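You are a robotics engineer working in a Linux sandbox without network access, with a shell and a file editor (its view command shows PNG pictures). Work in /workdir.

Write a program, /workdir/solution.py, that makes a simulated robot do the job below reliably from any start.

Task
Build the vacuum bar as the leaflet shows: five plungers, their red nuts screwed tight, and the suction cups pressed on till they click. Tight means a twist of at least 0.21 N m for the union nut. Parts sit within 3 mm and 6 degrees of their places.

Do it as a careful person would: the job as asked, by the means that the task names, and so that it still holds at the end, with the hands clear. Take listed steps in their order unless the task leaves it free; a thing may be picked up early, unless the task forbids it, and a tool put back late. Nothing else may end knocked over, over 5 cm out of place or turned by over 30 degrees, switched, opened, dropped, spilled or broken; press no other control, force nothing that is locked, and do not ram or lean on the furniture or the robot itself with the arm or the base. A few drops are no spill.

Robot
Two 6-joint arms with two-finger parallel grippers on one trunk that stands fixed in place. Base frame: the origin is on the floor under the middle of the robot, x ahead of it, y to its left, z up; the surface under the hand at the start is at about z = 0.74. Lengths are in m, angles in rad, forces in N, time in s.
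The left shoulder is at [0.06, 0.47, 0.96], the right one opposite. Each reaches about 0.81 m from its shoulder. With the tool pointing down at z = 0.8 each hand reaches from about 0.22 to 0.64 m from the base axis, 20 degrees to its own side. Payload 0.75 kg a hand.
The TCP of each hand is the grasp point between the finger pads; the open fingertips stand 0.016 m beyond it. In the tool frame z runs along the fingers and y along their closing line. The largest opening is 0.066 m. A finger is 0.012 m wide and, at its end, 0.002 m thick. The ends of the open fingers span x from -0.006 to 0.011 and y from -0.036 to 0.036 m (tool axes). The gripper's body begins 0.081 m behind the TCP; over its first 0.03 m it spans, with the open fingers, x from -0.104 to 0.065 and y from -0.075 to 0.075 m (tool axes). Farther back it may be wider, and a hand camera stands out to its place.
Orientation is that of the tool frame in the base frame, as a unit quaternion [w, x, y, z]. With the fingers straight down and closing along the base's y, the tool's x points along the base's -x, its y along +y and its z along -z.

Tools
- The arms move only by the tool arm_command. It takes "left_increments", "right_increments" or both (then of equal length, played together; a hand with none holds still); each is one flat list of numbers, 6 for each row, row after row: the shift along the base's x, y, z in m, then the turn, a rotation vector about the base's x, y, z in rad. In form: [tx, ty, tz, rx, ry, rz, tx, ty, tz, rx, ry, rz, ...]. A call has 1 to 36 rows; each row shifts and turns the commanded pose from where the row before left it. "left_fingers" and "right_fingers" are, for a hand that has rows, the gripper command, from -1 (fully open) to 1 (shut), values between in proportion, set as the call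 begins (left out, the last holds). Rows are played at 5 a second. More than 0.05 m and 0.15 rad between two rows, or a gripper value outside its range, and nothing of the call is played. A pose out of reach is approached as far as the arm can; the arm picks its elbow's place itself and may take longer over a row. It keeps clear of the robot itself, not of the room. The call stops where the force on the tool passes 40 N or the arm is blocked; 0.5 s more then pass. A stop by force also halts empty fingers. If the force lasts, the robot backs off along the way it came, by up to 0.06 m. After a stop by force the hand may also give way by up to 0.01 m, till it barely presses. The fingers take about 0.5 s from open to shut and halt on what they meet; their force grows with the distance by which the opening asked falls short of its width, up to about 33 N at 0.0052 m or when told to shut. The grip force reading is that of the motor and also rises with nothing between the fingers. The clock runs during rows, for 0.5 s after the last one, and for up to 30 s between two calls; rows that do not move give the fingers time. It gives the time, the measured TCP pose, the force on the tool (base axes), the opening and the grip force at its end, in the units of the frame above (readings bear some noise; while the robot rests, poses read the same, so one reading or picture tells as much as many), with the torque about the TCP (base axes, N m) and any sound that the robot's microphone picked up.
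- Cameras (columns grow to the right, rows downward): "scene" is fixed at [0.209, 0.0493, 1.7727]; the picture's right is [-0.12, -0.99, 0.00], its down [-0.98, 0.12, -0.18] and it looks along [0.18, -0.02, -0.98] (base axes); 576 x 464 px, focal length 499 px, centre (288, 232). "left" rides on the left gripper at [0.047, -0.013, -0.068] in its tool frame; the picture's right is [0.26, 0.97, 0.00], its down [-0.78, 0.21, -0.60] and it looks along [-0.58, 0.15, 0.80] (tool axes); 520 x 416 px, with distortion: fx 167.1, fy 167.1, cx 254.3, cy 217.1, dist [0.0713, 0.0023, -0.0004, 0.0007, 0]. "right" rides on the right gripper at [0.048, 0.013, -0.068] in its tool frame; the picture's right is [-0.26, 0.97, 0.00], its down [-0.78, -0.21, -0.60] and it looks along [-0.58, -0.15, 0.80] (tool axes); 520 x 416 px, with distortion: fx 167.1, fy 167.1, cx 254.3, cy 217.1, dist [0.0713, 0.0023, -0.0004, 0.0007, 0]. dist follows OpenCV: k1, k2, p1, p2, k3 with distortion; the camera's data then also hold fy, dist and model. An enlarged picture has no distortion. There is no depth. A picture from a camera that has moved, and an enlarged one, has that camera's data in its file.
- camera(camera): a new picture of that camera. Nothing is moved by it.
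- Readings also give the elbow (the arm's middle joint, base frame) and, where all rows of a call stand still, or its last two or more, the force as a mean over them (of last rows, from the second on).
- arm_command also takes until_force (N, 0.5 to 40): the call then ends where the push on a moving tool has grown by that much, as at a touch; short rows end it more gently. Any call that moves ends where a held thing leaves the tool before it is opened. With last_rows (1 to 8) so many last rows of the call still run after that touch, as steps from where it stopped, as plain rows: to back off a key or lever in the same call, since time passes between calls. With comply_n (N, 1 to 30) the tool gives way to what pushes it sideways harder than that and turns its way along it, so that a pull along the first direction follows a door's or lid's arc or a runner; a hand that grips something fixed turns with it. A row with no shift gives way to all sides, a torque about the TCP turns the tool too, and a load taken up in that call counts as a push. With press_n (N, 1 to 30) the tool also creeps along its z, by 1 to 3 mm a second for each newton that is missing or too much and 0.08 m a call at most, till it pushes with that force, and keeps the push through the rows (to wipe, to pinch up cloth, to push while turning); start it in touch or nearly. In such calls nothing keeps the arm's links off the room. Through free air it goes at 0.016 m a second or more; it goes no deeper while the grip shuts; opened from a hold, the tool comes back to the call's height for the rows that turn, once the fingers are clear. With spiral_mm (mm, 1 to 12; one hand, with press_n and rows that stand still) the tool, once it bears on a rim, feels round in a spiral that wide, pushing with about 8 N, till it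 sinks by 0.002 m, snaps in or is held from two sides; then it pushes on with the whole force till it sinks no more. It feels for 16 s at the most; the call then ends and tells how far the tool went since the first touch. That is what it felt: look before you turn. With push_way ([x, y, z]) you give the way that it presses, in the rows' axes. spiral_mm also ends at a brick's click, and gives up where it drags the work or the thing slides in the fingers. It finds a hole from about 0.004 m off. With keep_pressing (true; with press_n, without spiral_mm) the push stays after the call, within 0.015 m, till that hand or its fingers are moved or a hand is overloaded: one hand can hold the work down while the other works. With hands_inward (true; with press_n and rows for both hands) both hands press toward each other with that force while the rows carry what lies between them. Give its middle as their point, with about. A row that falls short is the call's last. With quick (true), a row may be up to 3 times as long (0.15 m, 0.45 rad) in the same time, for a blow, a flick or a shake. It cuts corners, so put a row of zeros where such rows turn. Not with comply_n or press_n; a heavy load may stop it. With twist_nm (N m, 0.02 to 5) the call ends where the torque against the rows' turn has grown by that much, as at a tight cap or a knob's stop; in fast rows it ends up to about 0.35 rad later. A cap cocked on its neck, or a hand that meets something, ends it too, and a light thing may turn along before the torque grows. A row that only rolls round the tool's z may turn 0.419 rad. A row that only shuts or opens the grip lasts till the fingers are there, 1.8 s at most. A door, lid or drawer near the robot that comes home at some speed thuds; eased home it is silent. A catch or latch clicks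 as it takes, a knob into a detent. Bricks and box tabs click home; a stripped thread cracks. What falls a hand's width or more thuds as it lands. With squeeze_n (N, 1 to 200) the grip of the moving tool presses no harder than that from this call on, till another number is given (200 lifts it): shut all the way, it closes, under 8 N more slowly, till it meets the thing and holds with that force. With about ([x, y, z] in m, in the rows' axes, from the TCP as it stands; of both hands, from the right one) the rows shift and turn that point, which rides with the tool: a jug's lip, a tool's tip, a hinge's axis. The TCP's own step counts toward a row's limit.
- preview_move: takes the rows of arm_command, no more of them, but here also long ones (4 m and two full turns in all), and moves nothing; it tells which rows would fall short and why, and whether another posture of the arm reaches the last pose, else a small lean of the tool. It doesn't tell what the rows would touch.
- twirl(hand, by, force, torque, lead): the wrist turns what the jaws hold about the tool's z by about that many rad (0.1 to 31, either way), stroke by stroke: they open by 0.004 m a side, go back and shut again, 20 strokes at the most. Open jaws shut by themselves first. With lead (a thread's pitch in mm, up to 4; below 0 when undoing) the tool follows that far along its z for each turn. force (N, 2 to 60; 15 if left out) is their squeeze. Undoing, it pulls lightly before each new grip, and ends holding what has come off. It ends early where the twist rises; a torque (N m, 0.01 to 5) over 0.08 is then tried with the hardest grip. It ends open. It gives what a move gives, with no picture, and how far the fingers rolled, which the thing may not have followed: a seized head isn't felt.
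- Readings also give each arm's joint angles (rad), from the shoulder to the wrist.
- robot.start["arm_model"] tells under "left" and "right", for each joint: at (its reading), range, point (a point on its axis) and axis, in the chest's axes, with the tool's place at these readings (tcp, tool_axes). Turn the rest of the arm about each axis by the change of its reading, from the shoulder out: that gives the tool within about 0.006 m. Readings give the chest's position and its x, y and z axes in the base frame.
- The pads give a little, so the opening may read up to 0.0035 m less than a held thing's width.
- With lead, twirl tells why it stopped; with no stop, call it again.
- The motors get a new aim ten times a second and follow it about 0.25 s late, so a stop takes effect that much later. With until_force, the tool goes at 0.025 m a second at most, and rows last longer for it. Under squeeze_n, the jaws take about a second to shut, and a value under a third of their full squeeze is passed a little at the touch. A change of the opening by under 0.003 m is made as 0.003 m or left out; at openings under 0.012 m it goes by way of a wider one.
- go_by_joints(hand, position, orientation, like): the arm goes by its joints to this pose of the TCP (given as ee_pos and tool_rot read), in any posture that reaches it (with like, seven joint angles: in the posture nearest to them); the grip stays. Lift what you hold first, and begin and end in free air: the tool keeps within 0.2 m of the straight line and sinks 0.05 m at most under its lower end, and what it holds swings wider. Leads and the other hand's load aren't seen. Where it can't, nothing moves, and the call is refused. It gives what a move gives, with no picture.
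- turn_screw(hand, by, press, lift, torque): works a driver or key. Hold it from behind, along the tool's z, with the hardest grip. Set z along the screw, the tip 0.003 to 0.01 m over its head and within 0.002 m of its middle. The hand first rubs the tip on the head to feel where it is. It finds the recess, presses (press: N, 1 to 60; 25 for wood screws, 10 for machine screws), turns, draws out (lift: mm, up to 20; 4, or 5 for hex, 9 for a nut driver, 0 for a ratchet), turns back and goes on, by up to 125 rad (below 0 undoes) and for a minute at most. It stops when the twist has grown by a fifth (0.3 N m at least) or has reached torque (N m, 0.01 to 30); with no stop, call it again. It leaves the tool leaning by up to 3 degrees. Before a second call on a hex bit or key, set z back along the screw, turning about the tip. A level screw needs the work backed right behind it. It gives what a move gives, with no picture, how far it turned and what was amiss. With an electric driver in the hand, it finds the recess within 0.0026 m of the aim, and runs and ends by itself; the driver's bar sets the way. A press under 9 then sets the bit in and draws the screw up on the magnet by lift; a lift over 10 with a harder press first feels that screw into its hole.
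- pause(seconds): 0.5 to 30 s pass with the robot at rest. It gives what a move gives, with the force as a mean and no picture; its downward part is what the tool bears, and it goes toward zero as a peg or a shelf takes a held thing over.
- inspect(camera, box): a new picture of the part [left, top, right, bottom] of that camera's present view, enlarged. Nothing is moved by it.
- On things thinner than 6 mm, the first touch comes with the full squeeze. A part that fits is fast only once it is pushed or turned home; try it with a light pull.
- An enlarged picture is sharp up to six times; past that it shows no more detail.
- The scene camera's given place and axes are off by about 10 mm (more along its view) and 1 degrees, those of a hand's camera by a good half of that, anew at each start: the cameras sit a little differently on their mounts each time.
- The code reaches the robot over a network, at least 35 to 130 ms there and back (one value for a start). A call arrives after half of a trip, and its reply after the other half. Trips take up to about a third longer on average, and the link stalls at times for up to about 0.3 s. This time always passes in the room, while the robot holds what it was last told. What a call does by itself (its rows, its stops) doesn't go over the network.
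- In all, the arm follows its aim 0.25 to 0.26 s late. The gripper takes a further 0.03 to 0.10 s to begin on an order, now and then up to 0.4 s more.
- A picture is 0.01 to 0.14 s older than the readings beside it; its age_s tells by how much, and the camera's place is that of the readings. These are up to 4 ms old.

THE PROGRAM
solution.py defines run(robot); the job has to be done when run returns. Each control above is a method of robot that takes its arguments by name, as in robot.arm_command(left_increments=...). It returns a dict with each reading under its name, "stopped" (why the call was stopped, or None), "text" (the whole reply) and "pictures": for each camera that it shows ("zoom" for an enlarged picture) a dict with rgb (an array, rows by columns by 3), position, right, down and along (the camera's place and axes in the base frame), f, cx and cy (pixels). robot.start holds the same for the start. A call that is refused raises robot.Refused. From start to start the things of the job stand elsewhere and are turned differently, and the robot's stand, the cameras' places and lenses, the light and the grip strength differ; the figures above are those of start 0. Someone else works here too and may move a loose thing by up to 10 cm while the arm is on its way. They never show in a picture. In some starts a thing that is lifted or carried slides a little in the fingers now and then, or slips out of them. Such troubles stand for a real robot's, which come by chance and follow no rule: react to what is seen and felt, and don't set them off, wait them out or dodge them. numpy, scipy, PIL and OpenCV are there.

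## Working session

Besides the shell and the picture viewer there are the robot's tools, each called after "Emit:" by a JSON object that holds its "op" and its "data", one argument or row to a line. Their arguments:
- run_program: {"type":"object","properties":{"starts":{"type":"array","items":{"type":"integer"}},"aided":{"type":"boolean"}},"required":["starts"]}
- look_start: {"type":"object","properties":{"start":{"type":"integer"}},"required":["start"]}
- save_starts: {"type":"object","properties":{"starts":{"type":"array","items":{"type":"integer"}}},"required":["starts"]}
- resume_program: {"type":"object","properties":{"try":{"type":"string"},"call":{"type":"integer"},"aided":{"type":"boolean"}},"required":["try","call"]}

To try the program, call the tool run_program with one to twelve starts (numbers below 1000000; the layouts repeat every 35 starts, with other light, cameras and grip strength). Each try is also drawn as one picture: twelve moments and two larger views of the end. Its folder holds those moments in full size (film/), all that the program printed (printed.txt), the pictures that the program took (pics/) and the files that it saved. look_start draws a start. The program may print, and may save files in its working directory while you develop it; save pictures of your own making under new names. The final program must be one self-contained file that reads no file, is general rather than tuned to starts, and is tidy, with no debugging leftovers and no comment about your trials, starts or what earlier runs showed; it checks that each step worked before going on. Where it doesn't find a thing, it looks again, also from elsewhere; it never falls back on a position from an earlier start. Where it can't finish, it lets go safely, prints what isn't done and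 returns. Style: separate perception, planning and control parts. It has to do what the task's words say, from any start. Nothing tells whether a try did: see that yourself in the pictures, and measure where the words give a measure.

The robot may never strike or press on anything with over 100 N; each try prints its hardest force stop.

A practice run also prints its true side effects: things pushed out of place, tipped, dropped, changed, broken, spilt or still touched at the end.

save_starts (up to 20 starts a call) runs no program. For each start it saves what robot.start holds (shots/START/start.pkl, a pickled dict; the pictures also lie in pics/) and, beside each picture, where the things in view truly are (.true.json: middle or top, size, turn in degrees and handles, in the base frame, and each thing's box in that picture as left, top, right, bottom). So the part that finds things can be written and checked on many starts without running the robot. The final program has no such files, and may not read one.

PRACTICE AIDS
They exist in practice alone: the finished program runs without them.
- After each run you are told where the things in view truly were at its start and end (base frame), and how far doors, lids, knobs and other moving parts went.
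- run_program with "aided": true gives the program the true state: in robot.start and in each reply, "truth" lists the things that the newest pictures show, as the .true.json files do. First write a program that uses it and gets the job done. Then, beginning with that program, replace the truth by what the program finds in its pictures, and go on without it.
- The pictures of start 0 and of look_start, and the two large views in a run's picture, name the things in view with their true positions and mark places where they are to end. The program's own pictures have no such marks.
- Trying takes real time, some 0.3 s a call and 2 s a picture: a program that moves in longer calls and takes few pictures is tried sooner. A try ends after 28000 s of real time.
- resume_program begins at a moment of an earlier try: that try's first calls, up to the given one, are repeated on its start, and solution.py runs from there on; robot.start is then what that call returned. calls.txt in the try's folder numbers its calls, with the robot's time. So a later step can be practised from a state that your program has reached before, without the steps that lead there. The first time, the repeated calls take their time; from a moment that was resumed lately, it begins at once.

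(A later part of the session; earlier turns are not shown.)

```bash
cd /workdir; ls; ls runs | tail -20
```

```text
__pycache__
an_bar.py
an_bundle.py
an_cal.py
an_cmd.py
an_cup.py
an_dims.py
an_dims2.py
an_e.py
an_e2.py
an_e3.py
an_e4.py
an_end.py
an_finger.py
an_fric.py
an_hand.py
an_j.py
an_j2.py
an_j3.py
an_j4.py
an_j5.py
an_low.py
an_nut.py
an_nut2.py
an_nut3.py
an_nut4.py
an_off.py
an_off2.py
an_off3.py
an_pnp.py
an_pose.py
an_rect.py
an_stiff.py
an_tw.py
build.sh
ck.py
dev.py
e1.py
e2.py
e3.py
e4.py
e5.py
ed.py
explib.py
harness.py
kin.py
lg
lint.py
mont.py
offline.py
pics
plot.py
py
rec.py
rec2.py
rep.py
runs
shots
showpic.py
snap.py
solution.py
src
start0
t2.py
t3.py
t4.py
t5.py
t6.py
t7.py
t8.py
t_plan.py
tmp
w.py
x1.py
x2.py
x3.py
x3lib.py
x4.py
x5.py
x6.py
x_drop.py
x_fall.py
x_flip.py
x_lift.py
x_perch.py
x_rec.py
x_survey.py
y1.py
025_start24
025_start25
025_start26
025_start27
025_start28
025_start29
025_start30
025_start31
026_start20
026_start22
026_start27
026_start31
027_start20
027_start22
027_start26
027_start29
028_start20
028_start22
028_start26
028_start28
```

```bash
cd /workdir; cat build.sh; for d in runs/028_*; do echo == $d; ls $d | head -20; grep -n -i -E "mishap|going on|proud|straighten" $d/out.txt | head -30; done
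```

```text
#!/bin/sh
# build.sh -> final program;  build.sh exp.py -> program + harness + experiment
cd /workdir
if [ -n "$1" ]; then cat src/[a-z]_*.py harness.py "$@" > solution.py; else cat src/[a-z]_*.py > solution.py; fi
python3 -m py_compile solution.py && wc -l solution.py
== runs/028_start20
calls.txt
film
film.png
fit_0010_0001.jpg
fit_0010_0002.jpg
fit_0010_0003.jpg
fit_0010_0004.jpg
fit_0011_0005.jpg
fit_0011_0006.jpg
fit_0011_0007.jpg
fit_0012_0008.jpg
fit_0012_0009.jpg
fit_0012_0010.jpg
fit_0013_0011.jpg
fit_0013_0012.jpg
fit_0013_0013.jpg
fit_0014_0014.jpg
fit_0014_0015.jpg
fit_0014_0016.jpg
fit_0015_0017.jpg
361:[278]   r.straighten(Fit(cup,2,51.5))
419:[311]   r.straighten(Fit(cup,1,51.5))
== runs/028_start22
calls.txt
film
film.png
fit_0010_0001.jpg
fit_0010_0002.jpg
fit_0010_0003.jpg
fit_0010_0004.jpg
fit_0010_0005.jpg
fit_0011_0006.jpg
fit_0011_0007.jpg
fit_0011_0008.jpg
fit_0012_0009.jpg
fit_0012_0010.jpg
fit_0012_0011.jpg
fit_0013_0012.jpg
fit_0013_0013.jpg
fit_0013_0014.jpg
fit_0013_0015.jpg
fit_0013_0016.jpg
fit_0014_0017.jpg
534:[417]   l.straighten(Fit(cup,1,51.5))
594:[454]   l.straighten(Fit(cup,2,51.5))
== runs/028_start26
calls.txt
film
film.png
fit_0010_0001.jpg
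fit_0010_0002.jpg
fit_0010_0003.jpg
fit_0010_0004.jpg
fit_0010_0005.jpg
fit_0011_0006.jpg
fit_0011_0007.jpg
fit_0011_0008.jpg
fit_0012_0009.jpg
fit_0012_0010.jpg
fit_0012_0011.jpg
fit_0013_0012.jpg
fit_0013_0013.jpg
fit_0013_0014.jpg
fit_0014_0015.jpg
fit_0014_0016.jpg
fit_0014_0017.jpg
346:[260]   l.straighten(Fit(cup,1,51.5))
396:[290]   l.straighten(Fit(cup,2,51.5))
== runs/028_start28
calls.txt
film
film.png
fit_0010_0001.jpg
fit_0010_0002.jpg
fit_0010_0003.jpg
fit_0010_0004.jpg
fit_0010_0005.jpg
fit_0011_0006.jpg
fit_0011_0007.jpg
fit_0011_0008.jpg
fit_0012_0009.jpg
fit_0012_0010.jpg
fit_0012_0011.jpg
fit_0013_0012.jpg
fit_0013_0013.jpg
fit_0013_0014.jpg
fit_0014_0015.jpg
fit_0014_0016.jpg
fit_0014_0017.jpg
414:[318]   r.straighten(Fit(cup,2,51.5))
587:[406] PRINT Going on after: a cup wouldn't go on
647:[441]   r.straighten(Fit(cup,2,51.5))
699:[471]   r.straighten(Fit(cup,1,51.5))
```

```bash
cd /workdir; cat x_lift.py; sed -n 385,470p runs/028_start28/out.txt | cut -c1-220
```

```text
# ---------------- experiment: two sockets only; each cup is drawn up after its snap ----------------
Stack.wanted = property(lambda self: (*ORDER, None)[len(self.parts)] if self.number in (1, 2) else None)
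LIFTS = []
def lift(worker):
    log('LIFT'); hand = worker.hand
    hand.move(hand.pose.shifted(2.5 * MM * UP), push=np.array([0, 0, 3.0]))
    hand.relax()
_straighten = Worker.straighten
def straighten(self, cup):
    first = cup.stack not in LIFTS
    LIFTS.append(cup.stack)
    if first and cup.stack.number == 1: lift(self)
    _straighten(self, cup)
    if first and cup.stack.number == 2: lift(self)
Worker.straighten = straighten
[305]  . r t426 n10 p [530.1 -352.0 902.1] e [0.1 0.4 0.1] az 70 F [0.9 0.8 -5.7] T 0.07 gap 23.2    
[306]  r.sight_held() -> True pinch [-0.4 -0.1 -2.2] axis [14.1 -0.3] sq 0.11 tilt [-0.7 0.4] 0.79/0.76
[306] r.fit(Stack(2,2))
[307]  . r t430 n16 p [501.7 -42.5 905.9] e [0.8 2.5 1.0] az 135 F [-13.5 -12.1 -2.4] T 0.01 gap 23.2    
[308]  r.sight_held(.,(Stack(2,2))) -> True pinch [-0.5 -0.1 -2.0] axis [14.1 -0.2] sq 0.11 tilt [0.2 -0.0] 0.76/0.76
[308]  sight Stack(2,2) True 0.58/1.00 rel [1.3 -2.3 -117.4] chg [0.3 0.2 0.1]
[308]  r.line_up(Stack(2,2),.)
[309]   . r t433 n5 p [504.2 -43.8 873.7] e [1.6 -0.1 0.7] az 135 F [-0.4 -0.9 3.0] T 0.03 gap 25.9    
[310]   r.sight_held(.,(Stack(2,2))) -> True pinch [-0.5 -0.1 -2.2] axis [14.1 -0.2] sq 0.00 tilt [-0.4 -0.2] 0.75/0.74
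[310]   sight Stack(2,2) True 0.65/1.00 rel [-1.1 -0.9 -85.0] chg [0.1 0.2 0.3]
[311]   . r t434 n2 p [504.0 -45.7 865.1] e [0.1 -1.3 1.3] az 135 F [1.7 1.9 3.2] T 0.04 gap 26.2    
[312]   r.sight_held(.,(Stack(2,2))) -> True pinch [-0.3 -0.0 -2.6] axis [14.2 -0.2] sq 0.00 tilt [-0.2 0.0] 0.73/0.76
[312]   sight Stack(2,2) True 0.67/0.85 rel [-0.7 0.1 -77.1] chg [0.2 -0.7 -0.4]
[312]  line_up -> True 
[312]  r.lower_cup(Fit(cup,2,51.5),.)
[313]   . r t437 n8 p [504.0 -44.6 857.8] e [0.6 -0.3 1.6] az 135 F [5.5 3.5 6.5] T 0.04 gap 26.0    
[314]   . r t438 n2 p [503.7 -44.9 858.0] e [0.2 -0.3 0.3] az 135 F [-9.3 -7.5 2.2] T 0.01 gap 25.7    squeeze_n=200
[314]   r.stand_cup(Stack(2,2))
[315]    r.sight_held(.,(Stack(2,2))) -> True pinch [-0.3 -0.0 -2.6] axis [15.7 -0.2] sq 0.00 tilt [1.0 0.9] 0.75/0.72
[315]    sight Stack(2,2) True 0.66/0.75 rel [-0.6 -0.3 -69.6] chg [-0.0 -0.2 -0.1]
[315]    r.cup_on_tip(Stack(2,2)) -> True aside [0.1 -0.2 58.3]
[315]   stand_cup -> True 
[315]   r.press_cup(Stack(2,2))
[316]    . r t440 n1 p [504.8 -44.3 855.4] e [1.1 -0.5 4.1] az 135 F [4.5 4.1 13.9] T 0.02 gap 25.7    
[317]    . r t440 n1 p [503.9 -44.6 851.4] e [0.3 -0.1 0.1] az 135 F [4.7 4.2 13.1] T -0.01 gap 25.6  snap  
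[318]    . r t441 n1 p [503.9 -44.7 851.1] e [0.2 -0.1 -0.3] az 135 F [-7.1 -5.2 2.9] T 0.05 gap 25.6    
[318]   press_cup -> True 
[318]  lower_cup -> True 
[318]  r.leave(Fit(cup,2,51.5))
[318]   r.straighten(Fit(cup,2,51.5))
[319]    r.sight_top(Stack(2,3),0.0578) -> True Fit(cup,2,52.2) tilt 2.2 0.75/0.72 0.67/0.65 0.75/0.72 bar [503.1 -45.4 89.6]
[320]    . r t443 n1 p [503.8 -45.3 851.4] e [-0.2 -0.4 -0.1] az 135 F [13.3 11.7 1.1] T -0.03 gap 25.6    
[321]    r.sight_top(Stack(2,3),0.0578) -> True Fit(cup,2,52.3) tilt 0.3 0.75/0.72 0.67/0.66 0.75/0.72 bar [503.2 -45.6 89.6]
[321] LIFT
[322]   . r t444 n1 p [503.6 -43.8 854.8] e [0.7 1.0 0.6] az 135 F [-3.1 -1.5 -10.8] T -0.05 gap 25.6    
[323]   . r t445 n1 p [504.0 -45.1 855.0] e [-0.5 -1.2 0.1] az 135 F [-6.0 -5.1 -1.6] T 0.01 gap 25.6    
[324]   . r t445 n1 p [503.6 -44.7 855.0] e [-0.0 0.6 0.0] az 135 F [6.7 7.7 1.2] T -0.02 gap 25.6    
[325]   . r t448 n3 p [504.3 -44.8 855.1]  az 135 F [-2.9 -2.0 -1.1] T 0.01 gap 43.6    squeeze_n=200
[326]   r.sight_top(Stack(2,3),0.0578) -> True Fit(cup,2,55.4) tilt 0.2 0.75/1.00 0.66/0.71 0.75/1.00 bar [503.3 -45.3 89.6]
[327]   . r t450 n5 p [503.3 -45.8 894.8] e [-1.2 0.3 -1.7] az 135 F [1.1 1.2 -5.3] T 0.02 gap 43.6    
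[327] CHECKPOINT t 450 [0, 2, 3, 0, 0]
[327]  .regrasp(Fit(cup,2,55.4)) -> (right,0.2618) 
[327] r.refit(Fit(cup,2,55.4),0.2618)
[328]  . r t451 n2 p [506.8 -45.3 872.4] e [2.5 -2.4 2.5] az 135 F [1.8 1.5 3.3] T 0.07 gap 46.6    
[329]  r.sight_top(Stack(2,3),0.0578) -> True Fit(cup,2,55.6) tilt 0.5 0.67/1.00 0.68/0.68 0.67/1.00 bar [503.4 -45.3 89.6]
[330]  . r t452 n3 p [503.9 -45.6 859.3] e [-0.0 -0.5 1.2] az 135 F [1.8 2.4 3.5] T -0.03 gap 46.6    
[331]  . r t455 n6 p [503.9 -45.6 858.0]  az 135 F [-9.8 -9.2 1.8] T -0.02 gap 27.0    squeeze_n=12
[331]  r.lower_cup(Fit(cup,2,55.6),.)
[332]   . r t456 n1 p [504.1 -44.9 858.2] e [0.8 0.4 -0.4] az 135 F [14.6 13.9 -1.0] T 0.01 gap 27.0    
[333]   . r t457 n2 p [503.5 -46.0 858.3] e [-0.3 -0.0 -1.8] az 135 F [10.4 9.1 -3.5] T -0.01 gap 26.6    squeeze_n=200
[333]   r.stand_cup(Stack(2,2))
[334]    r.sight_held(.,(Stack(2,2))) -> True pinch [-0.2 0.0 0.4] axis [14.5 -0.5] sq 0.00 tilt [0.1 -0.6] 0.73/0.79
[334]    sight Stack(2,2) True 0.67/0.70 rel [0.2 0.6 -69.7] chg [0.2 -0.1 0.2]
[334]    r.cup_on_tip(Stack(2,2)) -> True aside [0.0 -0.2 55.4]
[334]   stand_cup -> True 
[334]   r.press_cup(Stack(2,2))
[335]    . r t458 n1 p [503.5 -46.0 855.5] e [-0.0 -0.2 1.2] az 135 F [7.8 6.4 11.6] T -0.02 gap 26.6    
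[336]    . r t459 n1 p [503.4 -46.1 855.1] e [-0.1 -0.2 0.8] az 135 F [-4.2 -3.6 8.6] T -0.02 gap 26.6    
[337]    . r t460 n1 p [502.8 -46.6 854.9] e [-0.9 -0.2 0.6] az 135 F [-1.5 -0.5 13.5] T -0.05 gap 26.6    
[338]    . r t460 n1 p [503.1 -46.3 855.1] e [-0.5 -0.2 0.8] az 135 F [4.3 3.9 18.1] T 0.02 gap 26.6    
[339]    . r t461 n1 p [502.7 -46.7 854.3] e [-1.0 -0.2 -0.0] az 135 F [-3.3 -2.3 18.1] T 0.00 gap 26.6    
[340]    . r t462 n1 p [500.6 -48.8 846.4] e [-4.0 -0.3 -7.9] az 135 F [8.4 8.0 16.9] T 0.00 gap 25.1    
[341]    . r t463 n1 p [496.9 -50.6 837.4] e [-3.9 1.1 -9.0] az 135 F [1.9 2.1 -0.1] T -0.04 gap 22.3    
[342]    r.sight_held(.,(Stack(2,2))) -> False pinch [-0.2 0.0 0.4] axis [14.5 -0.5] sq 0.00 tilt [1.7 1.0] 0.18/0.72
[342]    sight Stack(2,2) True 0.58/0.52 rel [6.0 5.8 -48.9] chg [-0.6 0.5 0.0]
[342]    r.cup_on_tip(Stack(2,2)) -> False aside [-6.2 -5.8 34.6]
[342]   press_cup -> False 
[343]   . r t467 n1 p [498.2 -51.1 838.4] e [0.6 -0.6 1.0] az 135 F [8.8 9.0 2.1] T 0.02 gap 22.3    
[344]   . r t468 n3 p [497.2 -50.8 837.7]  az 135 F [3.5 1.7 -0.4] T -0.02 gap 22.7    squeeze_n=12
[344]  lower_cup -> False 
[344]  r.fit(Stack(2,2))
[345]   . r t470 n4 p [501.5 -47.0 903.3] e [-2.2 0.0 -4.2] az 135 F [1.3 0.6 -5.2] T 0.00 gap 22.7  pop  
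[346]   r.sight_held(.,(Stack(2,2))) -> False pinch [-0.2 0.0 0.4] axis [14.5 -0.5] sq 0.00 tilt [0.3 0.2] 0.12/0.74
[346]   sight Stack(2,2) True 0.60/1.00 rel [1.7 2.1 -114.7] chg [-0.2 0.3 0.1]
[346]   r.line_up(Stack(2,2),.)
[347]    . r t474 n5 p [504.4 -45.0 879.5] e [1.3 -0.6 4.0] az 135 F [2.5 1.8 3.3] T 0.03 gap 22.7    
[348]    r.sight_held(.,(Stack(2,2))) -> False pinch [-0.2 0.0 0.4] axis [14.5 -0.5] sq 0.00 tilt [-0.3 -0.1] 0.11/0.74
[348]    sight Stack(2,2) True 0.66/1.00 rel [-1.0 0.0 -90.6] chg [0.1 0.3 0.5]
[349]    . r t478 n2 p [503.3 -45.1 869.3] e [0.4 0.1 2.8] az 135 F [2.0 1.8 2.5] T 0.03 gap 22.7    
[350]    r.sight_held(.,(Stack(2,2))) -> False pinch [-0.2 0.0 0.4] axis [14.5 -0.5] sq 0.00 tilt [-0.1 -0.1] 0.10/0.66
[350]    sight Stack(2,2) True 0.67/0.87 rel [-0.1 -0.0 -80.7] chg [-0.1 0.1 0.1]
[350]   line_up -> True 
[350]   r.lower_cup(Fit(cup,2,51.5),.)
[351]    . r t483 n8 p [503.4 -45.0 859.7] e [0.6 0.1 0.5] az 135 F [-2.2 -0.8 1.7] T 0.05 gap 22.7    
[352]    . r t484 n2 p [501.8 -46.1 857.7] e [-1.3 0.4 -2.9] az 135 F [4.0 3.8 -1.1] T 0.02 gap 22.3    squeeze_n=200
[352]    r.stand_cup(Stack(2,2))
```

```bash
cd /workdir; cat src/p_skills.py
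```

```text
# ======================================================================
# Control: the skills of one hand
# ======================================================================

class Worker:
    """One hand with its camera. Each skill checks its outcome, and raises Mishap if it failed."""
    FREE_TURN = 18.4  # radians: a little less than a nut turns before it bears on its seat
    ON_THREAD = NUT.home + 9 * MM  # a nut above this level is caught on the plunger
    SNUG, FIRM, TIGHT = 0.15, 0.26, 0.38  # N m as read, which includes the joint's friction
    CUP_SQUEEZE = 12  # newtons, which leave a cup nearly round
    ON_TIP = CUP.home + 6.3 * MM  # the level at which a cup rests on a plunger before it is pressed
    CUP_ON = CUP.home + 2.5 * MM  # a cup below this level has snapped on
    CUP_LIMITS = [(1.7, 4)] * 3 + [(2, 5), (2.5, 5), (2.5, 90)]  # mm of lift and degrees of tilt, try after try

    def __init__(self, robot, world, planner, name):
        self.world, self.planner, self.name = world, planner, name
        self.hand = Hand(robot, world, name)
        self.eye = Eye(robot, world, self.hand)
        self.side = self.hand.arm.side
        self.berth = Pose([0.3, self.side * 0.52, 1.05], pointing(0, 0.2))
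        self.parked = False

    # ---- getting about

    def travel(self, goal, down=True, **options):
        """Goes up, across, and then, unless told not to, down to a pose."""
        hand, self.parked = self.hand, False
        if hand.turned_over:
            hand.unwind(self.berth)
        start = hand.pose
        step = start.step_to(goal)
        if down and length(step[:2]) < 0.02 and length(step[3:]) < 0.1:
            hand.move(goal, **options)
            return
        route = self.planner.route(self.name, start, goal, hand.held)
        path = hand.line(start, hand.arm.pose(route[0])) + list(route[1:])
        hand.play(path + hand.line(hand.arm.pose(route[-1]), goal) * down, rest=1, **options)

    def rise(self):
        self.travel(self.hand.pose, down=False)

    def park(self):
        if not self.parked:
            self.travel(self.berth)
            self.parked = True

    def view_pose(self, x, y, azimuth, tilt, distance):
        """The pose that points at a spot of the table; y and the azimuth count toward the hand's own side."""
        R = pointing(self.side * azimuth * DEG, tilt * DEG)
        return self.hand.arm.within_reach(Pose([x, self.side * y, TABLE_Z] - distance * R[:, 2], R))

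    def look_from(self, pose):
        self.travel(pose)
        if not self.eye.calibrated:
            self.eye.calibrate()
        self.eye.scan()

    # ---- taking and setting down

    def confirm(self, part):
        """Measures a loose part if it should show, and forgets it if it isn't there."""
        if part in self.world.loose and self.eye.shows(part) and not self.eye.sight(part):
            self.world.loose.remove(part)
        if part not in self.world.loose:
            raise Mishap(f"a {part.shape.name} isn't where it was")

    def seize(self, thing, by_waist=True):
        """Shuts the fingers on a thing that is between them."""
        hand, shape = self.hand, thing.shape
        least, most = shape.grip_width + np.array([-10, 2]) * MM if by_waist else (5 * MM, hand.gap - 2 * MM)
        hand.grip(0, rest=6 if shape is CUP else 3, squeeze_n=self.CUP_SQUEEZE if shape is CUP else 200)
        if not least < hand.gap < most:
            self.world.unsettle(thing, 10 * MM)
            raise Mishap(f"the fingers missed a {shape.name}")

    def feel_down(self, pose, part):
        """Takes a short step down toward a part. If the fingers are held up, it notes where."""
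        hand = self.hand
        if not hand.lower(pose, 5 * MM):
            tips = hand.pose.out([finger_corners(hand.gap, side, back=0).mean(0) for side in (-1, 1)])
            part.snags += [Body(SNAG, tip - SNAG.height * UP) for tip in tips]
            raise Mishap("something is in the fingers' way")

    def pick(self, part, lean):
        """Lifts a loose part: by its waist at a lean, or, if that is None, in any way."""
        world, hand = self.world, self.hand

        def goal(height=0.0):
            return above_table(hold.pose(world.body(part)), world.table_z, hold.gap).shifted(height * UP)

        hold = self.planner.hold(self.name, part, lean)
        self.travel(goal(), down=False, gap=hold.gap)
        self.eye.scan()
        self.confirm(part)
        hold = self.planner.hold(self.name, part, lean)
        self.travel(goal(18 * MM), gap=hold.gap)
        self.confirm(part)
        for height in (8 * MM, 0):
            self.feel_down(goal(height), part)
        hand.settle(goal(), 2 * MM)
        self.seize(part, by_waist=lean is not None)
        hand.held = world.body(part).seen_from(hand.pose)
        world.loose.remove(part)
        self.rise()
        self.check_held()

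    def holding(self):
        return self.hand.held is not None and self.hand.gap > 5 * MM

    def check_grip(self):
        if not self.holding():
            raise Mishap(f"a {self.hand.held.shape.name} slipped out")

    def check_held(self):
        self.check_grip()
        self.eye.sight_held()

    def release(self):
        """Takes the load off the arm, and opens the fingers."""
        hand = self.hand
        hand.relax()
        hand.grip(min(hand.gap + FINGER_ROOM + 2 * MM, MAX_GAP), squeeze_n=200)
        hand.held = None

    def set_down(self, rest=None):
        """Leaves the held part on the table: as a given body, or else in the easiest way."""
        world, hand = self.world, self.hand

        def goal(height):
            pose = hold_pose(hand.held, rest, closing) if rest else easiest
            return above_table(pose, world.table_z, hand.gap).shifted(height * UP)

        if rest:
            closing = self.planner.closing(self.name, rest, lean_of(hand.held))
        else:
            easiest = self.planner.put_away(self.name, hand.held, hand.pose, hand.gap + FINGER_ROOM)
        self.travel(goal(15 * MM))
        self.check_held()
        hand.move(goal(-1.5 * MM), 4 * MM, push=0)
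        if hand.pose.p[2] > goal(8 * MM).p[2]:
            raise Mishap(f"a {hand.held.shape.name} couldn't be brought down to the table")
        left = hand.held.placed_by(hand.pose)
        self.release()
        part = world.add_part(left, 3 * MM)
        self.rise()
        self.confirm(part)

    # ---- fitting

    def level(self, stack):
        """How high the held part's foot is above the bar."""
        return self.hand.pose.out(self.hand.held.foot)[2] - self.world.body(stack).foot[2]

    def fitting_pose(self, stack, closing, level):
        """The pose that has the held part on a stack's axis, its foot at a level."""
        held = self.hand.held
        return hold_pose(held, self.world.body(stack.bearing(held.shape, level)), closing)

    def line_up(self, stack, goal):
        """Brings the held part down to just above a stack, correcting by what the camera sees. False if it is off."""
        top, seen = stack.shape.height, False
        for height in (13 * MM, 4 * MM):
            if not self.hand.lower(goal(top + height), 10 * MM):
                raise Mishap("something is in the way to the socket")
            self.check_grip()
            seen |= self.eye.sight_both(stack)
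        if not seen:
            raise Mishap("lost sight of the socket")
        return self.hand.miss(goal(top), self.hand.held.foot) < 2.5 * MM

    def fit(self, stack):
        """Puts the held part on a stack."""
        fitting = stack.bearing(self.hand.held.shape)
        for _ in range(2):
            closing = self.planner.closing(self.name, fitting, lean_of(self.hand.held))
            goal = functools.partial(self.fitting_pose, stack, closing)
            self.travel(goal(stack.shape.height + 45 * MM))
            self.check_grip()
            if self.eye.sight_both(stack):
                break
            self.eye.scan()
        else:
            raise Mishap("the bar isn't where it was")
        lower = {PLUNGER: self.lower_plunger, NUT: self.lower_nut, CUP: self.lower_cup}[fitting.shape]
        for _ in range(6):
            if self.line_up(stack, goal):
                entered = lower(fitting, goal)
                self.world.unsettle(stack, 1 * MM)
                if entered:
                    self.leave(fitting)
                    return
        raise Mishap(f"a {fitting.shape.name} wouldn't go on")

    def leave(self, fitting):
        """Lets go of a part on its stack, and looks how it sits."""
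        self.check_grip()
        fitting.stack.parts.append(fitting)
        self.hand.held = None
        if fitting.shape is CUP:
            self.straighten(fitting)
        self.release()
        self.check_top(fitting.stack)
        self.rise()

    def sink(self, stack, goal, level, slack):
        """Lowers the held part to a level, with a light push if it lags. False if it is caught on the way."""
        for push in (0, 2):
            self.hand.move(goal(level), slack, push=push)
            if self.level(stack) < level + slack:
                return True
        return False

    def lower_plunger(self, fitting, goal):
        stack = fitting.stack
        return self.sink(stack, goal, SOCKET.height - 8 * MM, 3.5 * MM) and self.sink(stack, goal, PLUNGER.home, 4 * MM)

    def lower_nut(self, fitting, goal):
        """Passes the plunger's tip, centres the nut once more for the sleeve, and goes on down to the thread."""
        stack, top = fitting.stack, fitting.stack.shape.height
        if not self.sink(stack, goal, top - 13.5 * MM, 3.5 * MM):
            return False
        self.eye.sight_both(stack)
        fitting.level = NUT.home + 4.5 * MM
        return self.sink(stack, goal, top - 26 * MM, 3.5 * MM) and self.sink(stack, goal, fitting.level, 4 * MM)

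    def lower_cup(self, fitting, goal):
        """Sets the cup on the plunger's tip, stands it upright there, and presses it home."""
        hand = self.hand
        hand.move(goal(self.ON_TIP - 1.5 * MM), 2 * MM, push=0)
        hand.move(goal(self.ON_TIP), rest=1, push=3, gap=0, squeeze_n=200)
        if self.stand_cup(fitting.stack) and self.press_cup(fitting.stack):
            return True
        hand.relax()
        hand.grip(0, squeeze_n=self.CUP_SQUEEZE)
        return False

    def cup_on_tip(self, stack):
        """Looks whether the held cup's foot is round the plunger's tip, or else right over it."""
        self.check_grip()
        self.eye.sight_both(stack)
        aside = self.hand.pose.out(self.hand.held.foot) - self.world.body(stack).foot
        return length(aside[:2]) < (2.5 if aside[2] < stack.shape.height - MM else 1.1) * MM

    def turn_upright(self, cup, push):
        """Stands a gripped cup upright: the hand turns about its foot, or, short of reach, only draws its lip over."""
        hand = self.hand
        pose, lip = hand.pose.turned(rotvec(rot_between(cup.axis, UP)), cup.foot), cup.point(CUP.height)
        if length(hand.arm.stretch(pose)) > hand.arm.reach:
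            pose = hand.pose.shifted(cup.foot + CUP.height * UP - lip)
        hand.play([hand.arm.angles(pose)], push=push)

    def stand_cup(self, stack):
        """Gets the held cup to stand upright on the plunger's tip. False if it is beside the tip or on its end."""
        for _ in range(4):
            if not self.cup_on_tip(stack):
                return False
            cup = self.hand.held.placed_by(self.hand.pose)
            if angle_between(cup.axis, UP) < 3 * DEG:
                break
            self.turn_upright(cup, push=4)
        return True

    def press_cup(self, stack):
        """Pushes straight down, harder step by step, till the cup snaps home."""
        hand = self.hand
        home = hand.pose.shifted((CUP.home - self.level(stack)) * UP)
        for force in range(6, 28, 3):
            with contextlib.suppress(Mishap):
                hand.move(home, push=force)
            if hand.heard("snap", "click"):
                hand.move(home, push=3)
                return True
            if hand.reply["stopped"] or hand.miss(home) > 4 * MM or self.level(stack) < CUP.home - 4 * MM:
                break
        hand.relax()
        return self.cup_on_tip(stack) and self.level(stack) < self.CUP_ON

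    def straighten(self, cup):
        """Sets a gripped cup upright and right down: once on, it keeps any lean or lift that the fingers give it."""
        hand = self.hand
        cup.straightenings += 1
        for _ in range(4):
            if not self.eye.sight_top(cup.stack, self.ON_TIP):
                break
            if cup.level > CUP.home + 1.3 * MM:
                home = hand.pose.shifted((CUP.home - cup.level) * UP)
                for push in (10, 3):
                    hand.move(home, push=push)
            elif cup.tilt > 2 * DEG:
                self.turn_upright(self.world.body(cup), push=3)
            else:
                break

    def sight_top(self, stack):
        """Looks at the part that tops a stack, and notes whether it is home. False if it isn't seen."""
        top = stack.parts[-1]
        if top.shape is PLUNGER:
            top.fast = self.eye.sight(stack)
            return top.fast
        if not self.eye.sight_top(stack, self.ON_THREAD if top.turned else PLUNGER.height):
            return False
        if top.shape is CUP:
            lift, tilt = self.CUP_LIMITS[min(top.straightenings, len(self.CUP_LIMITS) - 1)]
            top.fast = top.level < CUP.home + lift * MM and top.tilt < tilt * DEG
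        return True

    def check_top(self, stack):
        """Makes sure of the part that tops a stack. If the stack shows without it, it is struck out."""
        for again in (False, True):
            if again:
                self.hand.move(self.hand.pose.shifted(45 * MM * UP))
                self.eye.scan()
            if self.sight_top(stack):
                return
        top = stack.parts.pop()
        if top.turned or top.fast or not self.eye.sight(stack):
            stack.parts.append(top)
        raise Mishap(f"a {top.shape.name} isn't seen on its socket")

    def refit(self, fitting, lean):
        """Takes hold of a part that doesn't sit right on its stack, and fits it again."""
        hand, stack, shape = self.hand, fitting.stack, fitting.shape

        def goal(height=0.0):
            return hold_pose(grasp_of(shape, lean), self.world.body(fitting), closing).shifted(height * UP)

        closing = self.planner.closing(self.name, fitting, lean)
        self.travel(goal(12 * MM), gap=shape.grip_width + FINGER_ROOM)
        self.check_top(stack)
        if fitting.fast or shape is NUT and fitting.level < self.ON_THREAD:
            return
        hand.settle(goal(), 1.5 * MM)
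        self.seize(fitting)
        hand.held = self.world.body(stack.parts.pop()).seen_from(hand.pose)
        if shape is CUP and fitting.level < self.CUP_ON:
            hand.grip(0, rest=2, squeeze_n=200)
            self.leave(fitting)
        elif shape is CUP and self.lower_cup(fitting, functools.partial(self.fitting_pose, stack, closing)):
            self.leave(fitting)
        else:
            self.fit(stack)

    # ---- screwing

    def tighten(self, nut, grasp, closings):
        """Screws a nut down, stroke by stroke, till it is tight."""
        hand, stack, gap = self.hand, nut.stack, NUT.grip_width + FINGER_ROOM - 2 * MM
        (first, last), upright = closings, abs(lean_of(grasp)) < DEG

        def goal(closing):
            return hold_pose(grasp, self.world.body(nut), closing)

        self.travel(goal(first).shifted(12 * MM * UP), gap=gap)
        while not nut.fast:
            self.check_top(stack)
            if nut.level > self.ON_THREAD or nut.turned > 2 * self.FREE_TURN:
                nut.turned = 0.0
                raise Mishap("a nut doesn't go down its thread")
            hand.settle(goal(first), 1.5 * MM)
            self.seize(nut)
            nut.fast = self.stroke(nut, first - last, upright)
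            hand.relax()
            hand.grip(gap)
            self.world.unsettle(stack, 2 * MM)
            self.check_top(stack)
            if not nut.fast:
                closing = (first + last) / 2 + wrap(azimuth_of(hand.pose.R[:, 1]) - (first + last) / 2)
                hand.settle(goal(closing), 2.5 * MM)
                self.turn(nut, closing - first, upright)
        print(f"The nut on socket {stack.number + 1} is tight; the twist read up to {nut.twist:.2f} N m.")
        nut.level = NUT.home
        self.rise()

    def turn(self, nut, angle, upright, push=None):
        """Turns the hand clockwise about a nut, which it grips if there is a push. False if the twist stopped it."""
        if upright:
            return self.hand.roll(angle, **({"twist_nm": 0.4} if push is not None and angle > 0.5 else {}))
        return self.hand.swivel(self.world.body(nut).foot, angle, push=push)

    def stroke(self, nut, arc, upright):
        """Turns the gripped nut by up to an arc: briskly while it is free, then step by step. True once it is tight.

        It is tight when the twist is high, or when the fingers at their hardest grip are forced apart by its corners.
        A leaning hand feels the twist less well, and so has to feel more of it. Where the fingers are forced apart
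        without a firm twist being read, that has to happen in three strokes.
        """
        hand, push = self.hand, self.planner.push_on(nut)
        hand.relax(push)
        twist, start, narrowest, sliding_off = 0.0, hand.pose, hand.gap, hand.gap - 2 * MM
        while arc > 0.03 and hand.gap > sliding_off and (upright or hand.miss(start) < 6 * MM):
            small = (0.07 if twist > self.SNUG else 0.3) if upright else 0.15
            step = min(max(self.FREE_TURN - nut.turned, small), arc)
            if not self.turn(nut, step, upright, push):
                nut.turned = max(nut.turned, self.FREE_TURN)
                return False
            arc, nut.turned = arc - step, nut.turned + step
            nut.twist = max(nut.twist, hand.twist) if nut.turned > self.FREE_TURN else 0.0
            felt, twist, narrowest = (twist + hand.twist) / 2, hand.twist, min(narrowest, hand.gap)
            slipping = hand.gap > narrowest + 0.45 * MM
            if nut.turned > self.FREE_TURN and (slipping or felt > self.TIGHT + 0.15 * (not upright)):
                nut.slips += 1
                return nut.twist > self.FIRM or nut.slips > 2
        return False

    # ---- after a mishap

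    def get_clear(self):
        """Lets go of anything that is fixed, and lifts the hand."""
        if not self.holding():
            self.hand.held = None
            if self.hand.gap < NUT.grip_width + 3 * MM and not self.parked:
                self.release()
        if not self.parked:
            self.rise()

    def look_on(self, stack):
        """Looks whether a lost part has fallen on a stack."""
        if stack.wanted and self.eye.shows(stack):
            stack.parts.append(stack.bearing(stack.wanted))
            if not self.sight_top(stack):
                stack.parts.pop()
```

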